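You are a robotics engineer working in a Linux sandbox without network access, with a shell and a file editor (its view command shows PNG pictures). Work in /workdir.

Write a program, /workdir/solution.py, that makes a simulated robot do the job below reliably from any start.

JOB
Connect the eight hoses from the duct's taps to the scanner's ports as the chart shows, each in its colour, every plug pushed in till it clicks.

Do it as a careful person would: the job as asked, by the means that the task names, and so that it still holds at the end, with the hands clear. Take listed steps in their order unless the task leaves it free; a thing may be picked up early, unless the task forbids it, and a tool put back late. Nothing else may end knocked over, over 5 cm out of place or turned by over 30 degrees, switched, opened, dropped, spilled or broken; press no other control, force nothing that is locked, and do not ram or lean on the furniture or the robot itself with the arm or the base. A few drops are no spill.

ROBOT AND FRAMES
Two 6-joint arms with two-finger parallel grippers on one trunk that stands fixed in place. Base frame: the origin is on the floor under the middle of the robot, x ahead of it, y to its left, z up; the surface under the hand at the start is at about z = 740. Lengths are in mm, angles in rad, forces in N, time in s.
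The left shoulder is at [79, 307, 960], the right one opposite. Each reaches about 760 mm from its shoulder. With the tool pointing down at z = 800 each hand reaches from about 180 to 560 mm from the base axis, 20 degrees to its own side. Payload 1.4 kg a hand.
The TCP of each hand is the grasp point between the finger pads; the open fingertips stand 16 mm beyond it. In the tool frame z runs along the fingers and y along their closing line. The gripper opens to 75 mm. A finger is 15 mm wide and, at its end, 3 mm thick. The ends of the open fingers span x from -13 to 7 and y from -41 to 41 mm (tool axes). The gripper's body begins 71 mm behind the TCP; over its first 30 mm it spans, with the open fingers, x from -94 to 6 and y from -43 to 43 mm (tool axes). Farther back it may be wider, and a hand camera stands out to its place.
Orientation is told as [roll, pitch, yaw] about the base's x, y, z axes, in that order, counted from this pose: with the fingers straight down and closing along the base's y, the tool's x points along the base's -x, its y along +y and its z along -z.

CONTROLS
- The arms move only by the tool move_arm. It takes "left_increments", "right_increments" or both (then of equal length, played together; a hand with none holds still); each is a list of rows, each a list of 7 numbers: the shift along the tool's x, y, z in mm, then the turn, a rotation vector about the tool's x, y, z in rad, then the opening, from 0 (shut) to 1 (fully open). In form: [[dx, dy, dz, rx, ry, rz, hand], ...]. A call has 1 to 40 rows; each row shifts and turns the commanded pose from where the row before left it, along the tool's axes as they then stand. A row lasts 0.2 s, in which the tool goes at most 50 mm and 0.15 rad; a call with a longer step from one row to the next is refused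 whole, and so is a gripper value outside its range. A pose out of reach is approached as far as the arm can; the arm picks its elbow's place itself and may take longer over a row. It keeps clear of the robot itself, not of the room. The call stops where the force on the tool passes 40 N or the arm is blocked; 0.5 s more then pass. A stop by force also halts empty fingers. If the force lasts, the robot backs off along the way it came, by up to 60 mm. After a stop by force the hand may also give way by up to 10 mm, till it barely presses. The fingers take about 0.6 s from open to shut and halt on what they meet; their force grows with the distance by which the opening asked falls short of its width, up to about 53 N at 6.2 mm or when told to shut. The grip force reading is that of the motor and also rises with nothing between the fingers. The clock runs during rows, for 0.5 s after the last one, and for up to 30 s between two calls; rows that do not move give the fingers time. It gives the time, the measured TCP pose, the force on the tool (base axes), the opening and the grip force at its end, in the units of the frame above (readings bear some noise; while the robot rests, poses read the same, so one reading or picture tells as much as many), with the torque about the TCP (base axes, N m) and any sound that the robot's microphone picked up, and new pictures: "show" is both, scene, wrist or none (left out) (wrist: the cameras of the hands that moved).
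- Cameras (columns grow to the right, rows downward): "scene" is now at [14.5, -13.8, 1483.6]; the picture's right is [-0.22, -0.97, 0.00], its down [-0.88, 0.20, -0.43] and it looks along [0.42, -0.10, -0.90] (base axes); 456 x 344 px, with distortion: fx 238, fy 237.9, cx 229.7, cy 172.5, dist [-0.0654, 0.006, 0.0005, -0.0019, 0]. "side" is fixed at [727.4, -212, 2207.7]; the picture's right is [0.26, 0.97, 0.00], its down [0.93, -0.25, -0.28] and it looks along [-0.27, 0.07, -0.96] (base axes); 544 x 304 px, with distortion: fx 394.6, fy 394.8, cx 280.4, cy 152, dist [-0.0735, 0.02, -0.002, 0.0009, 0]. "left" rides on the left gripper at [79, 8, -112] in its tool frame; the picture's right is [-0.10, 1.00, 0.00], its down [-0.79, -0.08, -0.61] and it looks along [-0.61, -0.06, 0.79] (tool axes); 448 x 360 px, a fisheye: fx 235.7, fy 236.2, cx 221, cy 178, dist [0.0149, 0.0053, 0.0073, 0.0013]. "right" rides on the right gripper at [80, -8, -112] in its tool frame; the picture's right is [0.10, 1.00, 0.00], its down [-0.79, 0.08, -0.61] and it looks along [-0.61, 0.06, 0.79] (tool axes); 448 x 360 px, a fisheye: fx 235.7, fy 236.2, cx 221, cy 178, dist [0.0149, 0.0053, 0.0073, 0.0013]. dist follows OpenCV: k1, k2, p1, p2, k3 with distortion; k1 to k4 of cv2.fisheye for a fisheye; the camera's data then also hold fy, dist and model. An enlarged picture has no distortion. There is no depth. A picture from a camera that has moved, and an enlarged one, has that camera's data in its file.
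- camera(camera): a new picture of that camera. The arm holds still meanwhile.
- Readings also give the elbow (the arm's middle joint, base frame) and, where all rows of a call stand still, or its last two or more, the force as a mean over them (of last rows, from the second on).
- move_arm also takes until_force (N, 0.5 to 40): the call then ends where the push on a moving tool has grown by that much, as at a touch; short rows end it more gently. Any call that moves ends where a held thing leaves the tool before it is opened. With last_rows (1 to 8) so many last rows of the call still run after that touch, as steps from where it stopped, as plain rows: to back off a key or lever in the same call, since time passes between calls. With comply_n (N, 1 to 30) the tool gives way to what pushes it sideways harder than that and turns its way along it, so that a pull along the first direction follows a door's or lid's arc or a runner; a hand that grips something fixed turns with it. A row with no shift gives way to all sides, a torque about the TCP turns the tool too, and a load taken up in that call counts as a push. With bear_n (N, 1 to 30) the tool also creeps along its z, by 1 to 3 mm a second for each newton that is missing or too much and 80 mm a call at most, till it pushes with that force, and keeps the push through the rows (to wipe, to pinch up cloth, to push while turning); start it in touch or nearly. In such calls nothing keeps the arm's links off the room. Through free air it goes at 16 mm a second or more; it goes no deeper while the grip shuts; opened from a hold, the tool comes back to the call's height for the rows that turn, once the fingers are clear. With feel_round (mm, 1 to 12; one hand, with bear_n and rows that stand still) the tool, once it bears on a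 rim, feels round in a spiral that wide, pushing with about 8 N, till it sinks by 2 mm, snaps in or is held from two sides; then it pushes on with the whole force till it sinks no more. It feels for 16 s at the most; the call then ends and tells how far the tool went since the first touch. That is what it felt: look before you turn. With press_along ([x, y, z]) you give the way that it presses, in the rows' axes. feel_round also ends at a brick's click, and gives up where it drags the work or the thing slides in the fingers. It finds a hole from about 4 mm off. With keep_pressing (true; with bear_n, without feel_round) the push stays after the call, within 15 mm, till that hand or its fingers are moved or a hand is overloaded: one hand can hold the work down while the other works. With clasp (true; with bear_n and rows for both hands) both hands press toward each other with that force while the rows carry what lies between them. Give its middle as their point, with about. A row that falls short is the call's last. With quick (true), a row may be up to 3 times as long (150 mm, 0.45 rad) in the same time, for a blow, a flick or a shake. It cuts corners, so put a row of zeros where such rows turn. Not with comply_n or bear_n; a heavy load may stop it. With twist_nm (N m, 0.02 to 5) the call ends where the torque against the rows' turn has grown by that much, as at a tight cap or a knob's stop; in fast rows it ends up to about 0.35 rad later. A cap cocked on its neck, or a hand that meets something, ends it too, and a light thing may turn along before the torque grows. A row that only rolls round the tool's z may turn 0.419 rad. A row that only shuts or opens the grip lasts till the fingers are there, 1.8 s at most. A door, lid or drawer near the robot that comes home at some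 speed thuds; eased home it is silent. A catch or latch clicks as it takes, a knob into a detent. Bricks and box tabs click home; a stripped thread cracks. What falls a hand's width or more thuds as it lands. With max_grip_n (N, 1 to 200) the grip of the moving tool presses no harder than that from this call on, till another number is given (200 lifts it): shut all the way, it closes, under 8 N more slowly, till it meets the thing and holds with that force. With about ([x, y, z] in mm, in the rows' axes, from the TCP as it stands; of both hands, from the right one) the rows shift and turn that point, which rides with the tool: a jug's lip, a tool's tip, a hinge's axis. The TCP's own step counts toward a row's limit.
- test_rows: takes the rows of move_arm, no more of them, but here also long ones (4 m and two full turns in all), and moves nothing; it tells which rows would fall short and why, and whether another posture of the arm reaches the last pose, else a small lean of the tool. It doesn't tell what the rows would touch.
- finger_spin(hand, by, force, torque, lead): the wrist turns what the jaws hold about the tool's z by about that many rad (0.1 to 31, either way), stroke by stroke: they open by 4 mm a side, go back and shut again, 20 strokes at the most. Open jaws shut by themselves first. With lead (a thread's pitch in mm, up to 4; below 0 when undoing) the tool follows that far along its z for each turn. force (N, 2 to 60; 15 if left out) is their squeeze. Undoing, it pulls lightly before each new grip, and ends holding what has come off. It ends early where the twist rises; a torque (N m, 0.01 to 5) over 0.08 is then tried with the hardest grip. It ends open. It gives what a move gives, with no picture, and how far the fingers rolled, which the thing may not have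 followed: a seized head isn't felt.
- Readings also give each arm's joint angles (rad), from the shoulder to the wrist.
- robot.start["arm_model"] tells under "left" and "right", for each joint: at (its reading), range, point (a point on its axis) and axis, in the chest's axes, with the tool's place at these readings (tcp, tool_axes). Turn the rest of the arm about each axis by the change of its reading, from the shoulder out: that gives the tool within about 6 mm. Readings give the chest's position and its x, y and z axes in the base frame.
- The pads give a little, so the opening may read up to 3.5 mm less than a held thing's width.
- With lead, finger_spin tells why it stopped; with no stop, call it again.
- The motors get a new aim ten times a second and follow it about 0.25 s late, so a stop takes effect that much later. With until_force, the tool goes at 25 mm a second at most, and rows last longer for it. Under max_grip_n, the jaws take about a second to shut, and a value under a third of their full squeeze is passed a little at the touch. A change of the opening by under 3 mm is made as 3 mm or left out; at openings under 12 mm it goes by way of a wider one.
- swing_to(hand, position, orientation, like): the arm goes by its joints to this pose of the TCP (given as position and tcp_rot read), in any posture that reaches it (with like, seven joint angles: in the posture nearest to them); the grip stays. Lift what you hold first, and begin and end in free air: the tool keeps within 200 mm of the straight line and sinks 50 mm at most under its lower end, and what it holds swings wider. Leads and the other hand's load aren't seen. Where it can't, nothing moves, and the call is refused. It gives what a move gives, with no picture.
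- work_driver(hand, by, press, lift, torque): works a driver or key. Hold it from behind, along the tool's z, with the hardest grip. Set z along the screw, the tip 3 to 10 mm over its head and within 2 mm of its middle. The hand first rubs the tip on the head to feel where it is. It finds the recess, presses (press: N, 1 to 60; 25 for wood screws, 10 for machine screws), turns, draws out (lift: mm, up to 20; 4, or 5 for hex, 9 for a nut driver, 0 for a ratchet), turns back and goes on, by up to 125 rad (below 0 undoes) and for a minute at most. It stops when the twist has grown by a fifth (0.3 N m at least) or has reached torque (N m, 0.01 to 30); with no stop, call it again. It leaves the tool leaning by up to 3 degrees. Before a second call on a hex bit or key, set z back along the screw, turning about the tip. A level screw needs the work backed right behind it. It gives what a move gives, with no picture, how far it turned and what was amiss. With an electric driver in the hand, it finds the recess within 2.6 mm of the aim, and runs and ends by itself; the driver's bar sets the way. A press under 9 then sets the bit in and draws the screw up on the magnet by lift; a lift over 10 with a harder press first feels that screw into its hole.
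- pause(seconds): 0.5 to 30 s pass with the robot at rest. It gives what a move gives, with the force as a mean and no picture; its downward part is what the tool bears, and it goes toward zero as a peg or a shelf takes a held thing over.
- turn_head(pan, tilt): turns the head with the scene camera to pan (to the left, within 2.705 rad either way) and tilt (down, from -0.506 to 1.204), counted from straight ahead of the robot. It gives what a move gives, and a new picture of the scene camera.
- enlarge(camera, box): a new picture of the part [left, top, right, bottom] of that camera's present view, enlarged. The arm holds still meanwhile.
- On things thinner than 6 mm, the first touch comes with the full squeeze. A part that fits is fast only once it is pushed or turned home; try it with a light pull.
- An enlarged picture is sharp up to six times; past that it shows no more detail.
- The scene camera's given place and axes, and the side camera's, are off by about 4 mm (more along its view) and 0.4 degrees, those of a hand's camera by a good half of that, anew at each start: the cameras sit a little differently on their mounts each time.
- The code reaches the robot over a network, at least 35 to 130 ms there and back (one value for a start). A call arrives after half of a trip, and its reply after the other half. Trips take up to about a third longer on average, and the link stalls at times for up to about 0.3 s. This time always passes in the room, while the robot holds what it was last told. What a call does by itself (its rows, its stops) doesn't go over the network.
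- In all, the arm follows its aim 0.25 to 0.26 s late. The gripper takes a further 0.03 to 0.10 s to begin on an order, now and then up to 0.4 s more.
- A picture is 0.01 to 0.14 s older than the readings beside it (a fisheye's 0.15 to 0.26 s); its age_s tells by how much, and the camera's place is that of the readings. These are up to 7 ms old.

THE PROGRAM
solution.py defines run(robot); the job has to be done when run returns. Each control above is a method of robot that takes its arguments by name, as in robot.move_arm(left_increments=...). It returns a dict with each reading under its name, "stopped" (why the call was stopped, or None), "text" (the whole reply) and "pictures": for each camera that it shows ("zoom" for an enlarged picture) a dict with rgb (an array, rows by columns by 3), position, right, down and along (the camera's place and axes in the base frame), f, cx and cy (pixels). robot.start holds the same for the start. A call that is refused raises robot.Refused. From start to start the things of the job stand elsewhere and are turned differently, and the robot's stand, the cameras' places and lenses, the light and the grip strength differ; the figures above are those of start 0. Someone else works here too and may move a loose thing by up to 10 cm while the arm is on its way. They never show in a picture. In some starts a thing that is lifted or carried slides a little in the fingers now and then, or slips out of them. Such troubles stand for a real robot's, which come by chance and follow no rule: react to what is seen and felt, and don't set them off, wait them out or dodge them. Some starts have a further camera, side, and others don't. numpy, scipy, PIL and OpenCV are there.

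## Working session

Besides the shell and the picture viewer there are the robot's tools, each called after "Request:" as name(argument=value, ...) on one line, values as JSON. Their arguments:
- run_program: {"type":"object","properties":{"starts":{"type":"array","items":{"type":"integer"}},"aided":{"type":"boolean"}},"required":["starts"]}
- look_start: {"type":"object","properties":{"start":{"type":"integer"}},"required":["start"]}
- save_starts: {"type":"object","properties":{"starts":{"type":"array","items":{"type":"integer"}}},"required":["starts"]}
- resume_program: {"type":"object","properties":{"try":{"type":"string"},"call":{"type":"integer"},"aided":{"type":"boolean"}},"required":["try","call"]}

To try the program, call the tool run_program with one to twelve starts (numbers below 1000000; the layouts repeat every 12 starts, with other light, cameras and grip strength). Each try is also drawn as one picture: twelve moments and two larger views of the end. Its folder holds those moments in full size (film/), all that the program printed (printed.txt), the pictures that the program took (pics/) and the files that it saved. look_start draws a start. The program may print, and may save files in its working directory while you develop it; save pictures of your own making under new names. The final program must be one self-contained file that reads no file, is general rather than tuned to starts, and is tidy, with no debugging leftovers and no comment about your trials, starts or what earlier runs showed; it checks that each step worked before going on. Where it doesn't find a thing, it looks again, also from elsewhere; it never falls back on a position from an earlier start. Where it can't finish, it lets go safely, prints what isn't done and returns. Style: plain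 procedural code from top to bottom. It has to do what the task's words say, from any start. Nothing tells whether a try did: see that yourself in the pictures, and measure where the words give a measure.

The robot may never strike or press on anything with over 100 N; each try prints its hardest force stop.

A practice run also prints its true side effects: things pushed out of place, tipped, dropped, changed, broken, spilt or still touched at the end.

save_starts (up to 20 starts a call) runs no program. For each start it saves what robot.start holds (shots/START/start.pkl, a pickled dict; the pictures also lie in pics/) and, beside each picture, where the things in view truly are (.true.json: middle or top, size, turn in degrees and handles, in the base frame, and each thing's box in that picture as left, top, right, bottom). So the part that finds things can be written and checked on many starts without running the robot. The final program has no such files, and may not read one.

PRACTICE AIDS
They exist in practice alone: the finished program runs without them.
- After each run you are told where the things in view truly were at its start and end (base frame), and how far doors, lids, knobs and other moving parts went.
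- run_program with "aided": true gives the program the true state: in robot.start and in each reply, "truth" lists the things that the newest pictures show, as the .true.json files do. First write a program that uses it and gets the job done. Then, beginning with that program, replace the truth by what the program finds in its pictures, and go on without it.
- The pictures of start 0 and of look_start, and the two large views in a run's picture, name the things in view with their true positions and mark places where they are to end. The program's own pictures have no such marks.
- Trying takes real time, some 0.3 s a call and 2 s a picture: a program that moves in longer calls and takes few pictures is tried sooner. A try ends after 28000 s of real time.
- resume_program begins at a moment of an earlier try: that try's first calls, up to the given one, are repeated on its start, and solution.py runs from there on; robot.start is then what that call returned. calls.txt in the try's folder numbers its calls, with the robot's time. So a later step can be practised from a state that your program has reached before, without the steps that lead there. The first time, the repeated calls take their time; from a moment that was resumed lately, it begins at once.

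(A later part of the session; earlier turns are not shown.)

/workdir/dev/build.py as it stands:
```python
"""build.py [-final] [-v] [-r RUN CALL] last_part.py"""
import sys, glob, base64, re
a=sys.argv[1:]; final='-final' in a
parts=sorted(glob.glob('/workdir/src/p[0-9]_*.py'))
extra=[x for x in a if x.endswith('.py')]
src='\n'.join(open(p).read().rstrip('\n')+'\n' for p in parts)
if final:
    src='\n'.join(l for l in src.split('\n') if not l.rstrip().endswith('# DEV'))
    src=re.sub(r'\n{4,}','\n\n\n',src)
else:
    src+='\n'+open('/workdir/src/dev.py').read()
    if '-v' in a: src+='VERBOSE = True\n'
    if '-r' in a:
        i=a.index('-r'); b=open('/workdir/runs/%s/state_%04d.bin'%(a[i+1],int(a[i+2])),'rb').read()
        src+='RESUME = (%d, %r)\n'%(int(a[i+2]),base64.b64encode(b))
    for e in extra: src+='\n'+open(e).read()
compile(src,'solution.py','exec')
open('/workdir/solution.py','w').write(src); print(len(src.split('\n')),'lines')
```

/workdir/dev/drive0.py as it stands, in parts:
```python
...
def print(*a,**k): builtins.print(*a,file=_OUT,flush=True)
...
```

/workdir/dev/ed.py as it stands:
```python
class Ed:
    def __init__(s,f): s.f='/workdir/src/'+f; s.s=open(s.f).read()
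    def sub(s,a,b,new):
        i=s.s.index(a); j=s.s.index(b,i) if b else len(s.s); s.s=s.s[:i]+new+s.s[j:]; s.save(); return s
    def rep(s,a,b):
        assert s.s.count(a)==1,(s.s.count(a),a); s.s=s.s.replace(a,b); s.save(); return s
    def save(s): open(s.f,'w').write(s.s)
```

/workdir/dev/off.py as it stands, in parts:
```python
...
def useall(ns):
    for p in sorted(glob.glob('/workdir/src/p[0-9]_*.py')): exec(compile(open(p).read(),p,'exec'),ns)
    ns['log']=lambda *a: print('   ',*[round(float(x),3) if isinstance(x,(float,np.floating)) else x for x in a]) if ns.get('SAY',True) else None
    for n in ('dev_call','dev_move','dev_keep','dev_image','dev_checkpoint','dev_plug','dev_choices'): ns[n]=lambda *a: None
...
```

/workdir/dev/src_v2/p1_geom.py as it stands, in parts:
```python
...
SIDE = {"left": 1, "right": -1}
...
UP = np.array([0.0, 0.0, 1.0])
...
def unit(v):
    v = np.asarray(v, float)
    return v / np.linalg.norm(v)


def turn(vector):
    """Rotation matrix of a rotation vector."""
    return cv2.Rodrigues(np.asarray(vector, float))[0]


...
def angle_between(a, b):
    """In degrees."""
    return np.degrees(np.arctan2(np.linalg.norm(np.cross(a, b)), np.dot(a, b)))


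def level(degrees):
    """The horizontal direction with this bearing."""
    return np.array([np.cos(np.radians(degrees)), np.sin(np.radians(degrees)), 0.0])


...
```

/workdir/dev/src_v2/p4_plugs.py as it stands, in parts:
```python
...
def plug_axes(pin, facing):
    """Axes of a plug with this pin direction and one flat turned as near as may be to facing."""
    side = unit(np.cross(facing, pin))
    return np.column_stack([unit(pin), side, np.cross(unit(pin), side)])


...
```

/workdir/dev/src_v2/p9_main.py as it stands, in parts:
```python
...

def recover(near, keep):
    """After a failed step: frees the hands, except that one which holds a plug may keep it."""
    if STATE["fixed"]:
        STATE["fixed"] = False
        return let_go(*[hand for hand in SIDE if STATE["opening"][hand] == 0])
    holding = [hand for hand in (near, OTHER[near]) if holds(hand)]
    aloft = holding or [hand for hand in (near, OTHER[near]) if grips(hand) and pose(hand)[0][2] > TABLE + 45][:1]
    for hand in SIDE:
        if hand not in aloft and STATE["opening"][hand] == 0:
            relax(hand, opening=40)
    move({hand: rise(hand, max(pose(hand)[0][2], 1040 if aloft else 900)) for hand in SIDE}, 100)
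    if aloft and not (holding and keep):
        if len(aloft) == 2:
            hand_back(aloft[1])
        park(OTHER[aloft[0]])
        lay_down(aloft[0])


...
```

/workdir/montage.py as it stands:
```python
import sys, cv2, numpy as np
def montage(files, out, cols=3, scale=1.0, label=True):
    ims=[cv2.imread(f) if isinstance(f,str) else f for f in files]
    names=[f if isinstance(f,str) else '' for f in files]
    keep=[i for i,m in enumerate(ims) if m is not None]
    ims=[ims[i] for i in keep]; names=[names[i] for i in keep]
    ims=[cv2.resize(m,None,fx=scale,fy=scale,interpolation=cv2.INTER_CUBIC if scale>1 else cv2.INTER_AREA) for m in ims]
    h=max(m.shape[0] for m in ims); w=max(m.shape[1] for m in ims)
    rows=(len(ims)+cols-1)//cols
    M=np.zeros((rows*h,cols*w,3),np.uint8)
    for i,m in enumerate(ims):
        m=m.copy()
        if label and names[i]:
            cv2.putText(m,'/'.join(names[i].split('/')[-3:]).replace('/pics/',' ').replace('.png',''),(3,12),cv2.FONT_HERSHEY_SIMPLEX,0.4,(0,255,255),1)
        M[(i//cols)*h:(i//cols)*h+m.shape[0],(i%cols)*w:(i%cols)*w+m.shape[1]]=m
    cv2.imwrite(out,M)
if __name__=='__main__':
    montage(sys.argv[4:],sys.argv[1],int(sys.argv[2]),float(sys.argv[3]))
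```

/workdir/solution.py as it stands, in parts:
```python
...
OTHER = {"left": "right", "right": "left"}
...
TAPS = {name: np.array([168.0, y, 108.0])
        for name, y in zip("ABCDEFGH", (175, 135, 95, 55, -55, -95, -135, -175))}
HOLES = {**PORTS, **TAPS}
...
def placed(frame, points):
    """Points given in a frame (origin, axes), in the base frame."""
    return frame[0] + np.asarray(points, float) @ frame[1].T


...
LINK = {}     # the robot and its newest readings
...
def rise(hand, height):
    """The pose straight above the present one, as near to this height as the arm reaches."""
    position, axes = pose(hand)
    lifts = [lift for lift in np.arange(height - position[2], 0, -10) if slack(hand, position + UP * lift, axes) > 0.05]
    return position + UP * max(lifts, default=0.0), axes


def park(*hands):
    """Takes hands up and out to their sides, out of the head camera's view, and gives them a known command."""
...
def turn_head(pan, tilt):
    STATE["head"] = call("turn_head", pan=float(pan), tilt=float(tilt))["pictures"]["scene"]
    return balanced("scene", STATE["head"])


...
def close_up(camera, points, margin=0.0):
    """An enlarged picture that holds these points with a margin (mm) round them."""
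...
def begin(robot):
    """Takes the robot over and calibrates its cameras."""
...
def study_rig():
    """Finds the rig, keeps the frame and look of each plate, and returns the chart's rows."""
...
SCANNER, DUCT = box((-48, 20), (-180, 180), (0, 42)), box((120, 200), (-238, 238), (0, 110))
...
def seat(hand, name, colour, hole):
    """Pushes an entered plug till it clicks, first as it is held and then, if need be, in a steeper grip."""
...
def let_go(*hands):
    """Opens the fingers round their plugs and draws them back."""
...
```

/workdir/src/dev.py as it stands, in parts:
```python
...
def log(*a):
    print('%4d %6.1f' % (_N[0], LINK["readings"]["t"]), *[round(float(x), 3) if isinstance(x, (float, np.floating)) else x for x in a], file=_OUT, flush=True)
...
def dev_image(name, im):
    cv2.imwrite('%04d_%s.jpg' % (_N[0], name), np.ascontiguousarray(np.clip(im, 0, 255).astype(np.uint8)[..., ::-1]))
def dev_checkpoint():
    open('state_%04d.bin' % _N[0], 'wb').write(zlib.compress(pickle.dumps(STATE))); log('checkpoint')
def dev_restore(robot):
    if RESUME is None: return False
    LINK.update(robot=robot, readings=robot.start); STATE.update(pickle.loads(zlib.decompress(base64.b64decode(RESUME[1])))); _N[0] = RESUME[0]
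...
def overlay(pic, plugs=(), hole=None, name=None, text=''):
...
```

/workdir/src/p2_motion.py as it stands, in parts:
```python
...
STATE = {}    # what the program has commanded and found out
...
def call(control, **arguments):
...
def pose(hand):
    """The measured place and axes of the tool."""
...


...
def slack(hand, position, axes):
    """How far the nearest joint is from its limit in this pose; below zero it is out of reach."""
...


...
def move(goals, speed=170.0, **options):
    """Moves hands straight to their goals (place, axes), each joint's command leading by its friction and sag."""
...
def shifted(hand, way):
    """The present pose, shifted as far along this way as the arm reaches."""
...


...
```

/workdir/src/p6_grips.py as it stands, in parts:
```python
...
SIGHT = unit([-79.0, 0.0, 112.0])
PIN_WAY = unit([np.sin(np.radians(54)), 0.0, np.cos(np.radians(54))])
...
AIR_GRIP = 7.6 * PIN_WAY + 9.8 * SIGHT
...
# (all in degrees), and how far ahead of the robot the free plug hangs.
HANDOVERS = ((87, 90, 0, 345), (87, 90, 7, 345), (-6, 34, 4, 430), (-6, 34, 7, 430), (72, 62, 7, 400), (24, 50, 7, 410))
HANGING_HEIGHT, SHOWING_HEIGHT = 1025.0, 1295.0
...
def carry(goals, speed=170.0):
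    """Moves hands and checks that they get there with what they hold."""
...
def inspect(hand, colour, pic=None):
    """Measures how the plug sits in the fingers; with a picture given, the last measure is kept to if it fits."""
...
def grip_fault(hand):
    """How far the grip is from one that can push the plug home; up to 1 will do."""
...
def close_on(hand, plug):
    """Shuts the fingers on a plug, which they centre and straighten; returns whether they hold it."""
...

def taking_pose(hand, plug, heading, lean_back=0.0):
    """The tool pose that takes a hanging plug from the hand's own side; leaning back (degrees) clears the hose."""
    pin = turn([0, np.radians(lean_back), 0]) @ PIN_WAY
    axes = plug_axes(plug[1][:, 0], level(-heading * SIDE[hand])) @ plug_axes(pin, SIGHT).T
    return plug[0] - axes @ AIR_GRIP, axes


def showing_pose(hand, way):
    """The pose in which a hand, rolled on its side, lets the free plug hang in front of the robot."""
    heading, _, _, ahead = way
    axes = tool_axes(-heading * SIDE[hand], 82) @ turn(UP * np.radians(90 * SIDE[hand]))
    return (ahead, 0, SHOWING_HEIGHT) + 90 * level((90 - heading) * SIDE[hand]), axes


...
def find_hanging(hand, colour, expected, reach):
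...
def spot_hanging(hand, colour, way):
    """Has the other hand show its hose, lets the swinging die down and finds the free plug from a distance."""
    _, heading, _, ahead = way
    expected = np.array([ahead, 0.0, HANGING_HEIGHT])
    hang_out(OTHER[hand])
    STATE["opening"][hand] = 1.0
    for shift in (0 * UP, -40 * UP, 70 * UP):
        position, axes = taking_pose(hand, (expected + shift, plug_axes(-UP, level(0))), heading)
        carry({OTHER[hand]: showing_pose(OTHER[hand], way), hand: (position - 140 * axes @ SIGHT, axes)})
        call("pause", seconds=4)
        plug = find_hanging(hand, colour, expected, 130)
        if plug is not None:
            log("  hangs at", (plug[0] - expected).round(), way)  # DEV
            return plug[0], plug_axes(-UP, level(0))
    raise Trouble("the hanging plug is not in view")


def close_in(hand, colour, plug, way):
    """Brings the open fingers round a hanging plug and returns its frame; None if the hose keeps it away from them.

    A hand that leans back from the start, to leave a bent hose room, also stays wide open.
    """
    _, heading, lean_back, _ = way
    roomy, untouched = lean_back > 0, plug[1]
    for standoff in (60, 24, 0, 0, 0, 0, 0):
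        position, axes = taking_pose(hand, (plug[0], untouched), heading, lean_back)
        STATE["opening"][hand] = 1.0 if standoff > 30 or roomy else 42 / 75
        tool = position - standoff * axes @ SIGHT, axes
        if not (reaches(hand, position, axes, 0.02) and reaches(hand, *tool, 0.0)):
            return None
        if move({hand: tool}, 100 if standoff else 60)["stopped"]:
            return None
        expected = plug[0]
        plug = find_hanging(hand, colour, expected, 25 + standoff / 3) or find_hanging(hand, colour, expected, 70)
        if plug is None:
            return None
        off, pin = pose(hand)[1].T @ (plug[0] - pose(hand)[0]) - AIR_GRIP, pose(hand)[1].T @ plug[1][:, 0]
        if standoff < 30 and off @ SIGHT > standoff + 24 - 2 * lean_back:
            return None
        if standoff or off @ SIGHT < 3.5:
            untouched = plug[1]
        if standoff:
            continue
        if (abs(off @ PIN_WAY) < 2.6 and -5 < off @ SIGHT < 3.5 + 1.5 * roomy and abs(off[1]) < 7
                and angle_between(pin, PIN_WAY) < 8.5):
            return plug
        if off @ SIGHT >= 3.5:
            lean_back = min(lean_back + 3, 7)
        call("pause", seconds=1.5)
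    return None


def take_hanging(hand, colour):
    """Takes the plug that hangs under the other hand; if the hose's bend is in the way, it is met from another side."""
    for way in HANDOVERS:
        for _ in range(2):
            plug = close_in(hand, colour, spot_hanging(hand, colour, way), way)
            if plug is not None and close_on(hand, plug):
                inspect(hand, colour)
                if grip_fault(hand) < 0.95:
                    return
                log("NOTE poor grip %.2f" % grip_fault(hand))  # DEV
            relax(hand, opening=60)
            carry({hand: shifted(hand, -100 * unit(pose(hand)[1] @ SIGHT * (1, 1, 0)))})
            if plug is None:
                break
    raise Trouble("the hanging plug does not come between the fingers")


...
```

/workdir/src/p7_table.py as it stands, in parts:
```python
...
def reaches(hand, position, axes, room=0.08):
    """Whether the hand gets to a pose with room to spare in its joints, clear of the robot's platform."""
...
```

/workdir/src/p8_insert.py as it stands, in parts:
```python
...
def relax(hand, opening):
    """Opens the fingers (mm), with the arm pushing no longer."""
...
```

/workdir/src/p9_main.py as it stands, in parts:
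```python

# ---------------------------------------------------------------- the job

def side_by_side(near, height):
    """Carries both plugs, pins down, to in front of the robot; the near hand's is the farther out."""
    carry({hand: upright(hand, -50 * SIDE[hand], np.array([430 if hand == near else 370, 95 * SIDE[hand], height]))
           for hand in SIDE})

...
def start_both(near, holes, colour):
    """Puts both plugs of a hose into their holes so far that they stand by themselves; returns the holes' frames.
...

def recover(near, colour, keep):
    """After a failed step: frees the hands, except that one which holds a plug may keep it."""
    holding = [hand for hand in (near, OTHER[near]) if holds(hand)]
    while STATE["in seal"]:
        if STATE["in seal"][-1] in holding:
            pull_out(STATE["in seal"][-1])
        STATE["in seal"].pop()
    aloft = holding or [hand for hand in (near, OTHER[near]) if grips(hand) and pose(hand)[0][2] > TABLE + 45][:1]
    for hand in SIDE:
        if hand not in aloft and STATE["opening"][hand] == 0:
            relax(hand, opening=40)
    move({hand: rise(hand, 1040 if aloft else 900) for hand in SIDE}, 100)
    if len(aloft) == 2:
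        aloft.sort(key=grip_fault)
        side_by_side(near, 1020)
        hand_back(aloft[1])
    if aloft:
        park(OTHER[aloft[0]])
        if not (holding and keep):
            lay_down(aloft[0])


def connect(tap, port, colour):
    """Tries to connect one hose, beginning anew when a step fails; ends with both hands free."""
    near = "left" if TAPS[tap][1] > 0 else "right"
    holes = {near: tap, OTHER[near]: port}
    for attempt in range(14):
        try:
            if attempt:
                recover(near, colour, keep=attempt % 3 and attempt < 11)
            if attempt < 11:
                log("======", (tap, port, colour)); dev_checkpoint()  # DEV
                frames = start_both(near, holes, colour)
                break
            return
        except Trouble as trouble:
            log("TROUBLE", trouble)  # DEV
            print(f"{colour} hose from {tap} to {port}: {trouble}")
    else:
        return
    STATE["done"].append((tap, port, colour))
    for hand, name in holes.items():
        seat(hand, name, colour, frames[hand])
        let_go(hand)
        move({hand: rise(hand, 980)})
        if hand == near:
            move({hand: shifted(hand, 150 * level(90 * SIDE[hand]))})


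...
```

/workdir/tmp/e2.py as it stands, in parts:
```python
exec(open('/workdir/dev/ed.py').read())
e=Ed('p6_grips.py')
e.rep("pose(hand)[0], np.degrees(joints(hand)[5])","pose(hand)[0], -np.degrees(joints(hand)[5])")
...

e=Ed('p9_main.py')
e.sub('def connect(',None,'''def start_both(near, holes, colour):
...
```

```bash
cd /workdir && cat > dev/e31.py <<'E'
def try_way(hand, colour, way, share, opening):
    _, heading, lean_back, _ = way
    plug = spot_hanging(hand, colour, way)
    side = level(90 - heading * SIDE[hand])
    for k, standoff in enumerate((60, 24, 0, 0)):
        if k < 3:
            pin = plug[1][:, 0]; free = plug_axes(unit(pin - share * (pin @ side) * side), level(0))
        position, axes = taking_pose(hand, (plug[0], free), heading, lean_back)
        STATE["opening"][hand] = 1.0 if standoff > 30 else opening / 75
        move({hand: (position - standoff * axes @ SIGHT, axes)}, 100 if standoff else 60)
        plug = find_hanging(hand, colour, plug[0], 25 + standoff / 3) or find_hanging(hand, colour, plug[0], 70)
        off = pose(hand)[1].T @ (plug[0] - pose(hand)[0]) - AIR_GRIP
        if not standoff and (off @ SIGHT > 12 or (off @ SIGHT < 3.5 and abs(off @ PIN_WAY) < 2.6)): break
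    if off @ SIGHT < 7 and close_on(hand, plug):
        inspect(hand, colour); log("RESULT", way, share, opening, "fault %.2f" % grip_fault(hand))
    else: log("RESULT", way, share, opening, "blocked")
    relax(hand, opening=60)
    carry({hand: shifted(hand, -100 * unit(pose(hand)[1] @ SIGHT * (1, 1, 0)))})
def run(robot):
    dev_restore(robot)
    for way, share, opening in (((87, 90, 3, 345), 0.45, 42), ((87, 90, 3, 345), 0.45, 75), ((87, 90, 5, 345), 0.7, 42), ((87, 90, 5, 345), 0.7, 75),
                                ((100, 90, 3, 320), 0.45, 42), ((100, 90, 3, 320), 0.45, 75), ((-6, 34, 4, 430), 0.45, 42), ((-6, 34, 4, 430), 0.45, 75),
                                ((-15, 15, 3, 430), 0.45, 42), ((-15, 15, 3, 430), 0.45, 75)):
        try: try_way("left", "blue", way, share, opening)
        except (Trouble, TypeError) as t: log("RESULT", way, share, opening, t)
E
python3 dev/build.py -r 042_start6 504 dev/e31.py
python3 - <<'E'
import sys; sys.path.insert(0,'/workdir/dev')
from off import *
ns={}; useall(ns); globals().update({k:v for k,v in ns.items() if not k.startswith('__')})
for ahead in (260,290,320,345):
    print(ahead,'holder',[(h,round(slack('right',*showing_pose('right',(h,0,0,ahead))),2)) for h in (87,95,100,105,110)])
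    for tilt in (-30,-15,0,15):
        pin=unit((np.sin(np.radians(tilt)),0,-np.cos(np.radians(tilt))))
        print('   taker',tilt,[(h,round(slack('left',*taking_pose('left',(np.array([ahead-15,-10,1015.]),plug_axes(pin,level(90))),h,3)),2)) for h in (80,90,100,110,120)])
E
```

```text
1836 lines
260 holder [(87, np.float64(0.26)), (95, np.float64(0.17)), (100, np.float64(0.08)), (105, np.float64(-0.06)), (110, np.float64(-0.29))]
   taker -30 [(80, np.float64(0.68)), (90, np.float64(0.54)), (100, np.float64(0.41)), (110, np.float64(0.31)), (120, np.float64(0.0))]
   taker -15 [(80, np.float64(0.88)), (90, np.float64(0.71)), (100, np.float64(0.56)), (110, np.float64(0.45)), (120, np.float64(0.22))]
   taker 0 [(80, np.float64(0.86)), (90, np.float64(0.89)), (100, np.float64(0.74)), (110, np.float64(0.62)), (120, np.float64(0.44))]
   taker 15 [(80, np.float64(0.72)), (90, np.float64(0.8)), (100, np.float64(0.9)), (110, np.float64(0.82)), (120, np.float64(0.66))]
290 holder [(87, np.float64(0.24)), (95, np.float64(0.13)), (100, np.float64(0.02)), (105, np.float64(-0.15)), (110, np.float64(-0.44))]
   taker -30 [(80, np.float64(0.65)), (90, np.float64(0.51)), (100, np.float64(0.4)), (110, np.float64(0.25)), (120, np.float64(-0.18))]
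   taker -15 [(80, np.float64(0.83)), (90, np.float64(0.67)), (100, np.float64(0.54)), (110, np.float64(0.44)), (120, np.float64(0.08))]
   taker 0 [(80, np.float64(0.92)), (90, np.float64(0.84)), (100, np.float64(0.7)), (110, np.float64(0.6)), (120, np.float64(0.33))]
   taker 15 [(80, np.float64(0.78)), (90, np.float64(0.87)), (100, np.float64(0.88)), (110, np.float64(0.78)), (120, np.float64(0.59))]
320 holder [(87, np.float64(0.21)), (95, np.float64(0.09)), (100, np.float64(-0.04)), (105, np.float64(-0.25)), (110, np.float64(-0.61))]
   taker -30 [(80, np.float64(0.62)), (90, np.float64(0.49)), (100, np.float64(0.39)), (110, np.float64(0.08)), (120, np.float64(-0.37))]
   taker -15 [(80, np.float64(0.79)), (90, np.float64(0.64)), (100, np.float64(0.52)), (110, np.float64(0.32)), (120, np.float64(-0.07))]
   taker 0 [(80, np.float64(0.96)), (90, np.float64(0.8)), (100, np.float64(0.67)), (110, np.float64(0.55)), (120, np.float64(0.22))]
   taker 15 [(80, np.float64(0.84)), (90, np.float64(0.94)), (100, np.float64(0.84)), (110, np.float64(0.75)), (120, np.float64(0.52))]
345 holder [(87, np.float64(0.19)), (95, np.float64(0.05)), (100, np.float64(-0.1)), (105, np.float64(-0.35)), (110, np.float64(-0.76))]
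   taker -30 [(80, np.float64(0.6)), (90, np.float64(0.48)), (100, np.float64(0.31)), (110, np.float64(-0.06)), (120, np.float64(-0.55))]
   taker -15 [(80, np.float64(0.76)), (90, np.float64(0.62)), (100, np.float64(0.5)), (110, np.float64(0.21)), (120, np.float64(-0.21))]
   taker 0 [(80, np.float64(0.92)), (90, np.float64(0.76)), (100, np.float64(0.64)), (110, np.float64(0.47)), (120, np.float64(0.12))]
   taker 15 [(80, np.float64(0.9)), (90, np.float64(0.92)), (100, np.float64(0.8)), (110, np.float64(0.72)), (120, np.float64(0.45))]
```

Request:
resume_program(try="042_start6", call=504, aided=true)

```text
start 6: the program ran to its end; ended at 939 s after 105 calls; force stops 0; side effects: blue test hose b is still touched; picture: runs/046_start6/film.png
truly, at the start (base frame, mm): red test hose middle [303.0, 443.0, 744.0]; red hose plug middle [297.0, 340.0, 747.0], turned -171.0 degrees; red hose plug middle [339.0, 346.0, 747.0], turned -171.0 degrees; red test hose middle [426.0, 326.0, 744.0]; red hose plug middle [461.0, 230.0, 747.0], turned -148.0 degrees; red hose plug middle [497.0, 252.0, 747.0], turned -148.0 degrees; red test hose middle [488.0, 448.0, 744.0]; red hose plug middle [476.0, 346.0, 747.0], turned -175.0 degrees; red hose plug middle [517.0, 350.0, 747.0], turned -175.0 degrees; red test hose middle [574.0, 366.0, 744.0]; red hose plug middle [599.0, 266.0, 747.0], turned -154.0 degrees; red hose plug middle [637.0, 285.0, 747.0], turned -154.0 degrees; blue test hose middle [320.0, -392.0, 745.0]; blue hose plug middle [304.0, -290.0, 747.0], turned -2.0 degrees; blue hose plug middle [349.0, -293.0, 747.0], turned -4.0 degrees; blue test hose middle [367.0, -350.0, 744.0]
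truly, at the end (base frame, mm): red test hose middle [474.0, 109.0, 865.0]; red hose plug middle [387.0, 155.0, 790.0], turned -18.0 degrees; red hose plug middle [555.0, 105.0, 856.0], turned 42.0 degrees; red test hose middle [456.0, 186.0, 909.0]; red hose plug middle [555.0, 185.0, 856.0], turned 50.0 degrees; red hose plug middle [387.0, 197.0, 790.0], turned -63.0 degrees; red test hose middle [464.0, 86.0, 903.0]; red hose plug middle [555.0, 145.0, 856.0], turned 59.0 degrees; red hose plug middle [387.0, 29.0, 790.0], turned -59.0 degrees; red test hose middle [466.0, 163.0, 904.0]; red hose plug middle [555.0, 225.0, 856.0], turned 69.0 degrees; red hose plug middle [387.0, 113.0, 790.0], turned -64.0 degrees; blue test hose middle [457.0, -26.0, 908.0]; blue hose plug middle [554.0, -5.0, 856.0], turned 137.0 degrees; blue hose plug middle [387.0, -55.0, 790.0], turned -114.0 degrees; blue test hose middle [466.0, 18.0, 904.0]
```

```bash
cd /workdir; grep -E "hanging|held|RESULT|!!" runs/046_start6/out.txt | cut -c1-150
```

```text
 507  764.9 hanging l [ 330.   -5. 1013.] pin 20.4 y -16.5 dep 155.1 th 61.0 side -31.3 roll 18 mis 0.05 q 0.00 w 75.0
 509  767.4 hanging l [ 330.  -15. 1014.] pin 9.3 y 0.5 dep 78.7 th 64.5 side -31.0 roll -11 mis 0.05 q 0.85 w 75.0
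 511  770.9 hanging l [ 329.  -15. 1014.] pin 6.5 y 1.9 dep 33.9 th 57.1 side -13.6 roll -9 mis 0.10 q 0.88 w 42.0
 514  773.6 hanging l [ 326.  -46. 1010.] pin 11.7 y -0.2 dep 40.9 th 69.4 side -27.9 roll 26 mis 0.19 q 0.00 w 42.0
 514  773.6 RESULT (87, 90, 3, 345) 0.45 42 blocked
 519  783.3 hanging l [ 330.   -5. 1013.] pin 22.5 y -16.4 dep 155.0 th 61.6 side -31.9 roll 18 mis 0.05 q 0.00 w 75.0
 521  785.6 hanging l [ 330.  -16. 1014.] pin 9.8 y -0.2 dep 80.0 th 64.3 side -31.3 roll -11 mis 0.06 q 0.90 w 75.0
 523  789.0 hanging l [ 329.  -16. 1014.] pin 6.9 y 1.1 dep 35.3 th 56.8 side -13.4 roll -9 mis 0.09 q 0.88 w 75.0
 526  791.8 hanging l [ 334.  -21. 1015.] pin 6.0 y 3.8 dep 14.5 th 56.4 side -10.2 roll -28 mis 0.12 q 0.00 w 75.0
 528  793.8 hanging l [ 337.  -27. 1014.] pin 6.1 y 4.9 dep 16.0 th 56.3 side -12.0 roll -11 mis 0.13 q 0.86 w 75.0
 529  796.1 RESULT (87, 90, 3, 345) 0.45 75 blocked
 534  805.1 hanging l [ 332.    3. 1014.] pin 21.1 y -15.6 dep 147.4 th 58.7 side -32.0 roll 22 mis 0.06 q 0.00 w 75.0
 536  807.5 hanging l [ 330.  -15. 1014.] pin 12.8 y -1.5 dep 86.5 th 66.4 side -31.2 roll -11 mis 0.06 q 0.90 w 75.0
 538  810.3 hanging l [ 330.  -15. 1014.] pin 6.6 y 1.9 dep 35.6 th 58.6 side -21.3 roll -9 mis 0.09 q 0.91 w 42.0
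 540  813.0 hanging l [ 330.  -15. 1015.] pin 8.1 y -0.4 dep 9.5 th 58.8 side -21.5 roll -9 mis 0.07 q 0.88 w 42.0
 541  815.0 RESULT (87, 90, 5, 345) 0.7 42 blocked
 546  823.6 hanging l [ 332.    0. 1011.] pin 22.5 y -12.6 dep 150.1 th 62.5 side -31.4 roll 21 mis 0.06 q 0.00 w 75.0
 548  825.9 hanging l [ 331.  -14. 1011.] pin 10.7 y -2.3 dep 83.5 th 66.2 side -31.5 roll -11 mis 0.06 q 0.90 w 75.0
 550  828.9 hanging l [ 330.  -15. 1011.] pin 7.2 y 1.4 dep 35.3 th 58.9 side -21.5 roll -9 mis 0.10 q 0.89 w 75.0
 553  831.6 hanging l [ 327.  -44. 1005.] pin 12.4 y -2.1 dep 38.8 th 81.0 side -43.4 roll 24 mis 0.19 q 0.00 w 75.0
 553  831.6 RESULT (87, 90, 5, 345) 0.7 75 blocked
 555  835.4 RESULT (100, 90, 3, 320) 0.45 42 a place is out of reach
 555  835.4 RESULT (100, 90, 3, 320) 0.45 75 a place is out of reach
 558  843.9 hanging l [ 417.   18. 1013.] pin 24.3 y 9.2 dep 128.0 th 66.3 side 30.2 roll -26 mis 0.04 q 0.00 w 75.0
 560  848.5 hanging l [ 416.   20. 1012.] pin 7.1 y 2.3 dep 67.6 th 72.2 side 29.9 roll 27 mis 0.03 q 0.88 w 75.0
 562  852.2 hanging l [ 414.   19. 1012.] pin 9.0 y -1.5 dep 32.9 th 58.5 side 12.8 roll 24 mis 0.03 q 0.91 w 42.0
 564  854.7 hanging l [ 415.   21. 1012.] pin 8.7 y 1.8 dep 10.8 th 56.8 side 12.4 roll 24 mis 0.04 q 0.87 w 42.0
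 566  856.9 held l [ 415.   21. 1011.] pin 9.6 y 0.4 dep 10.5 th 61.1 side -1.2 roll 30 mis 0.07 q 0.81 w 13.0
 566  856.9 RESULT (-6, 34, 4, 430) 0.45 42 fault 0.81
 571  867.8 hanging l [ 417.   20. 1014.] pin 22.4 y 9.0 dep 127.8 th 60.7 side 29.7 roll 28 mis 0.05 q 0.00 w 74.5
 573  872.8 hanging l [ 414.   22. 1014.] pin 10.4 y 0.0 dep 65.7 th 73.5 side 30.0 roll 29 mis 0.03 q 0.89 w 74.5
 575  876.4 hanging l [ 412.   20. 1013.] pin 4.3 y -0.9 dep 35.7 th 57.2 side 12.6 roll 24 mis 0.03 q 0.91 w 74.5
 577  879.0 hanging l [ 414.   22. 1013.] pin 8.0 y 1.7 dep 11.0 th 56.4 side 12.3 roll 24 mis 0.03 q 0.90 w 74.5
 579  881.2 held l [ 415.   19. 1014.] pin 4.9 y 0.2 dep 12.5 th 60.3 side -0.8 roll -29 mis 0.07 q 0.82 w 13.0
 579  881.2 RESULT (-6, 34, 4, 430) 0.45 75 fault 0.73
 584  892.5 hanging l [ 380.   27. 1021.] pin 14.5 y 14.0 dep 93.3 th 25.1 side 30.0 roll 29 mis 0.17 q 0.00 w 74.8
 586  898.3 hanging l [ 416.   21. 1015.] pin 16.5 y 1.5 dep 106.8 th 61.6 side 31.9 roll 9 mis 0.12 q 0.92 w 74.8
 588  901.8 hanging l [ 415.   22. 1016.] pin 5.6 y 1.1 dep 33.4 th 56.5 side 14.3 roll 17 mis 0.13 q 0.82 w 41.8
 590  904.3 hanging l [ 415.   21. 1015.] pin 9.9 y -2.2 dep 8.3 th 56.9 side 12.9 roll 7 mis 0.09 q 0.86 w 41.8
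 592  906.4 held l [ 413.   24. 1014.] pin 12.6 y 0.1 dep 5.8 th 58.3 side -0.5 roll -30 mis 0.11 q 0.86 w 13.0
 592  906.4 RESULT (-15, 15, 3, 430) 0.45 42 fault 1.09
 597  917.5 hanging l [ 377.   31. 1023.] pin 15.7 y 16.0 dep 89.9 th 25.0 side 29.5 roll -11 mis 0.16 q 0.00 w 74.8
 599  923.1 hanging l [ 415.   22. 1018.] pin 18.3 y 0.3 dep 109.3 th 56.3 side 31.5 roll -0 mis 0.12 q 0.86 w 74.8
 601  926.5 hanging l [ 408.   25. 1017.] pin 4.9 y 0.3 dep 25.3 th 54.8 side 15.7 roll 5 mis 0.15 q 0.69 w 74.8
 603  929.1 hanging l [ 415.   22. 1018.] pin 6.8 y -1.0 dep 17.9 th 59.8 side 12.2 roll -1 mis 0.11 q 0.91 w 74.8
 605  931.4 hanging l [ 413.   23. 1018.] pin 7.4 y 0.3 dep 7.8 th 62.4 side 14.8 roll -26 mis 0.16 q 0.59 w 74.8
 607  933.9 held l [ 415.   23. 1017.] pin 9.2 y 0.6 dep 8.1 th 59.7 side 0.9 roll -0 mis 0.08 q 0.86 w 14.5
 607  933.9 RESULT (-15, 15, 3, 430) 0.45 75 fault 0.67
```

```bash
cd /workdir && python3 - <<'E'
exec(open('/workdir/dev/ed.py').read())
e=Ed('p6_grips.py')
e.rep('((87, 90, 0, 345), (87, 90, 7, 345), (-6, 34, 4, 430), (-6, 34, 7, 430), (72, 62, 7, 400), (24, 50, 7, 410))',
      '((87, 90, 0, 345), (-6, 34, 3, 430), (-15, 15, 2, 430), (87, 90, 5, 345), (72, 62, 4, 400), (24, 50, 4, 410))')
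e.sub('def close_in','def take_hanging','''def close_in(hand, colour, plug, way):
    """Brings the open fingers round a hanging plug and returns its frame; None if the hose keeps it away from them.

    A hand that leans back from the start, to leave a bent hose room, also stays wide open and follows the
    plug's sideways slant only in part, so that the hose passes between the fingers' heels.
    """
    _, heading, lean_back, _ = way
    roomy, untouched, sideways = lean_back > 0, plug[1][:, 0], level(90 - heading * SIDE[hand])
    for standoff in (60, 24, 0, 0, 0, 0, 0):
        slant = unit(untouched - 0.45 * roomy * (untouched @ sideways) * sideways)
        position, axes = taking_pose(hand, plug[0], slant, heading, lean_back)
        STATE["opening"][hand] = 1.0 if standoff > 30 or roomy else 42 / 75
        tool = position - standoff * axes @ SIGHT, axes
        if not (reaches(hand, position, axes, 0.02) and reaches(hand, *tool, 0.0)):
            return None
        if move({hand: tool}, 100 if standoff else 60)["stopped"]:
            return None
        expected = plug[0]
        plug = find_hanging(hand, colour, expected, 25 + standoff / 3) or find_hanging(hand, colour, expected, 70)
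        if plug is None:
            return None
        off, pin = pose(hand)[1].T @ (plug[0] - pose(hand)[0]) - AIR_GRIP, pose(hand)[1].T @ plug[1][:, 0]
        if standoff < 30 and off @ SIGHT > standoff + 20 - lean_back:
            return None
        if standoff or off @ SIGHT < 3.5:
            untouched = plug[1][:, 0]
        if standoff:
            continue
        if (abs(off @ PIN_WAY) < 2.6 and -5 < off @ SIGHT < 3.5 and abs(off[1]) < 7
                and angle_between(pin * (1, 0.3 if roomy else 1, 1), PIN_WAY) < 8):
            return plug
        if off @ SIGHT >= 3.5:
            lean_back = min(lean_back + 3, 6)
        call("pause", seconds=1.5)
    return None


''')
e.sub('def taking_pose','def showing_pose','''def taking_pose(hand, middle, pin, heading, lean_back=0.0):
    """The tool pose that takes a hanging plug from the hand's own side; leaning back (degrees) clears the hose."""
    pin_way = turn([0, np.radians(lean_back), 0]) @ PIN_WAY
    axes = plug_axes(pin, level(-heading * SIDE[hand])) @ plug_axes(pin_way, SIGHT).T
    return middle - axes @ AIR_GRIP, axes


''')
e.rep('taking_pose(hand, (expected + shift, plug_axes(-UP, level(0))), heading)','taking_pose(hand, expected + shift, -UP, heading)')
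e.rep('''            return plug[0], plug_axes(-UP, level(0))
''','''            return plug[0]
''')
e.rep('''finds the free plug from a distance."""''','''finds the free plug's middle from afar."""''')
e.rep('def close_in(hand, colour, plug, way):','def close_in(hand, colour, middle, way):')
e.rep('roomy, untouched, sideways = lean_back > 0, plug[1][:, 0], level','roomy, untouched, sideways = lean_back > 0, -UP, level')
e.rep('taking_pose(hand, plug[0], slant','taking_pose(hand, middle, slant')
e.rep('''        expected = plug[0]
        plug = find_hanging(hand, colour, expected, 25 + standoff / 3) or find_hanging(hand, colour, expected, 70)
        if plug is None:
            return None
        off, pin = pose(hand)[1].T @ (plug[0] - pose(hand)[0])''','''        plug = find_hanging(hand, colour, middle, 25 + standoff / 3) or find_hanging(hand, colour, middle, 70)
        if plug is None:
            return None
        middle = plug[0]
        off, pin = pose(hand)[1].T @ (middle - pose(hand)[0])''')
E
grep -n "taking_pose" src/*.py; cat src/p3_rig.py | tail -60
```

```text
src/p6_grips.py:86:def taking_pose(hand, middle, pin, heading, lean_back=0.0):
src/p6_grips.py:133:        position, axes = taking_pose(hand, expected + shift, -UP, heading)
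src/p6_grips.py:153:        position, axes = taking_pose(hand, middle, slant, heading, lean_back)
    axes = rig[1] @ turn(UP * np.angle(factor))
    middle = placed(rig, [*found.mean(0), holes[0, 2]])
    return (middle - axes @ holes.mean(0), axes), look


def glyphs(white, heights):
    """The white signs of such heights (pixels) in an upright picture: (row, column, shape) of each."""
    white = np.clip(white, 0, 255).astype(np.uint8)
    mask = cv2.threshold(white, 0, 1, cv2.THRESH_OTSU)[1]
    _, labels, boxes, _ = cv2.connectedComponentsWithStats(mask, connectivity=4)
    signs = []
    for label, (x, y, w, h, size) in enumerate(boxes):
        if label and heights[0] <= h <= heights[1] and 0.2 * h < w < 1.4 * h and size > 0.25 * w * h:
            shape = blur(cv2.resize((labels[y:y + h, x:x + w] == label).astype(np.float32), (24, 24)), 1.2).ravel()
            signs.append((y + h / 2, x + w / 2, unit(shape - shape.mean() + 1e-6)))
    return signs


def read_chart(rig):
    """The chart's rows as (tap, port, colour); its signs are compared with those printed beside the holes."""
    known = {}
    for plate, (names, bounds) in PLATES.items():
        for name in names:
            row, column = ((HOLES[name][:2] - bounds[::2]) * 2).astype(int)
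            signs = glyphs(STATE["look"][plate][2:row - 10, max(column - 32, 2):column + 30][::-1, ::-1], (16, 70))
            if not signs:
                raise Trouble(f"the sign of hole {name} is not in view")
            known[name] = min(signs, key=lambda sign: abs(sign[1] - 30))[2]
    board = placed((np.array([288.0, 0, 40]), turn([0, np.radians(-69), 0])), grid((20, 290, -220, 220), 1, 0))
    rgb = head_view(placed(rig, board), 1, 1)[::-1, ::-1]
    letters, digits = [], []
    for row, column, shape in glyphs(whiteness(rgb), (24, 48)):
        tile = rgb[max(int(row) - 18, 0):int(row) + 18, max(int(column) - 20, 0):int(column) + 20]
        shares = {colour: (tint(tile, colour) > 0.25).mean() for colour in ("red", "blue")}
        colour = max(shares, key=shares.get)
        (letters if shares[colour] > 0.25 else digits).append((row, column, shape, colour))
    if len(letters) != len(TAPS) or len(digits) != len(PORTS):
        raise Trouble("the chart is not wholly in view")
    taps, ports = ([list(names)[k] for k in linear_sum_assignment(
        [[-sign[2] @ known[name] for name in names] for sign in signs])[1]]
        for signs, names in ((letters, TAPS), (digits, PORTS)))
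    log("chart", np.round([s[2] @ known[n] for s, n in zip(letters + digits, taps + ports)], 2))  # DEV
    apart = [[5 * abs(d[0] - l[0]) + (d[1] - l[1] if d[1] > l[1] else 9999) ** 1.1 for d in digits] for l in letters]
    return [(taps[i], ports[j], letters[i][3]) for i, j in zip(*linear_sum_assignment(apart))]


def study_rig():
    """Finds the rig, keeps the frame and look of each plate, and returns the chart's rows."""
    trouble = Trouble("the rig is not in view")
    for pan, tilt in ((0, 0.95), (0.3, 0.85), (-0.3, 0.85), (0, 1.1), (0, 0.7)):
        rig = spot_rig(turn_head(pan, tilt))
        if rig is not None:
            try:
                studied = {plate: study_plate(rig, plate) for plate in PLATES}
                STATE["frame"] = {plate: frame for plate, (frame, _) in studied.items()}
                STATE["look"] = {plate: look for plate, (_, look) in studied.items()}
                return read_chart(STATE["frame"]["scanner"])
            except Trouble as error:
                trouble = error
    raise trouble
```

```bash
cd /workdir && python3 - <<'E'
exec(open('/workdir/dev/ed.py').read())
e=Ed('p9_main.py')
e.rep('def recover(near, colour, keep):','def recover(near, keep):')
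e.sub('def connect',None,'''def push_both(near, holes, colour, frames):
    """Pushes both plugs home, the tap's first, and takes each hand out of the way."""
    for hand, name in holes.items():
        seat(hand, name, colour, frames[hand])
        let_go(hand)
        move({hand: rise(hand, 980)})
        if hand == near:
            move({hand: shifted(hand, 150 * level(90 * SIDE[hand]))})


def connect(tap, port, colour):
    """Tries to connect one hose, beginning anew when a step fails; ends with both hands free."""
    near = "left" if TAPS[tap][1] > 0 else "right"
    holes = {near: tap, OTHER[near]: port}
    for attempt in range(ATTEMPTS + 3):
        giving_up = attempt >= ATTEMPTS or LINK["readings"]["t"] > TIME_LIMIT
        try:
            if attempt:
                recover(near, keep=attempt % 3 and not giving_up)
            if giving_up:
                return
            log("======", (tap, port, colour)); dev_checkpoint()  # DEV
            frames = start_both(near, holes, colour)
        except Trouble as trouble:
            log("TROUBLE", trouble)  # DEV
            print(f"{colour} hose from {tap} to {port}: {trouble}")
        else:
            STATE["done"].append((tap, port, colour))
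            push_both(near, holes, colour, frames)
            return


def put_away():
    """Lets go of whatever is still held and takes the hands clear."""
    for hand in SIDE:
        try:
            if STATE["opening"][hand] == 0:
                let_go(hand)
            park(hand)
        except Trouble as trouble:
            print(f"{hand} hand: {trouble}")


def run(robot):
    try:
        if dev_restore(robot): return dev_rest()  # DEV
        begin(robot)
        park(*SIDE)
        STATE["chart"] = sorted(study_rig(), key=lambda row: (row[2] != "red", abs(TAPS[row[0]][1])))
        for row in 2 * STATE["chart"]:
            if row not in STATE["done"]:
                connect(*row)
    except Trouble as trouble:
        print(f"Stopped: {trouble}")
    put_away()
    dev_end()  # DEV
    missing = [name for name in HOLES if name not in STATE["clicked"]]
    print(f"Not done: no plug has clicked into {', '.join(missing)}" if missing else "All eight hoses are connected.")
''')
e.rep('''# ---------------------------------------------------------------- the job
''','''# ---------------------------------------------------------------- the job

ATTEMPTS = 11         # for one hose, before the next one has its turn
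TIME_LIMIT = 9000.0   # s, after which nothing new is begun

''')
open('/workdir/src/dev.py','a').write('''def dev_end():
    turn_head(0, 0.95); dev_image("end", overlay(close_up("scene", placed(STATE["frame"]["scanner"], np.r_[SCANNER, DUCT]), 20)))
def dev_rest():
    for row in 2 * STATE["chart"]:
        if row not in STATE["done"]: connect(*row)
    put_away(); dev_end(); print(len(STATE["done"]), "done", sorted(STATE["clicked"]))
''')
E
python3 dev/build.py && python3 -m pyflakes solution.py 2>&1 | head
```

```text
1841 lines
python3.13: No module named pyflakes
```

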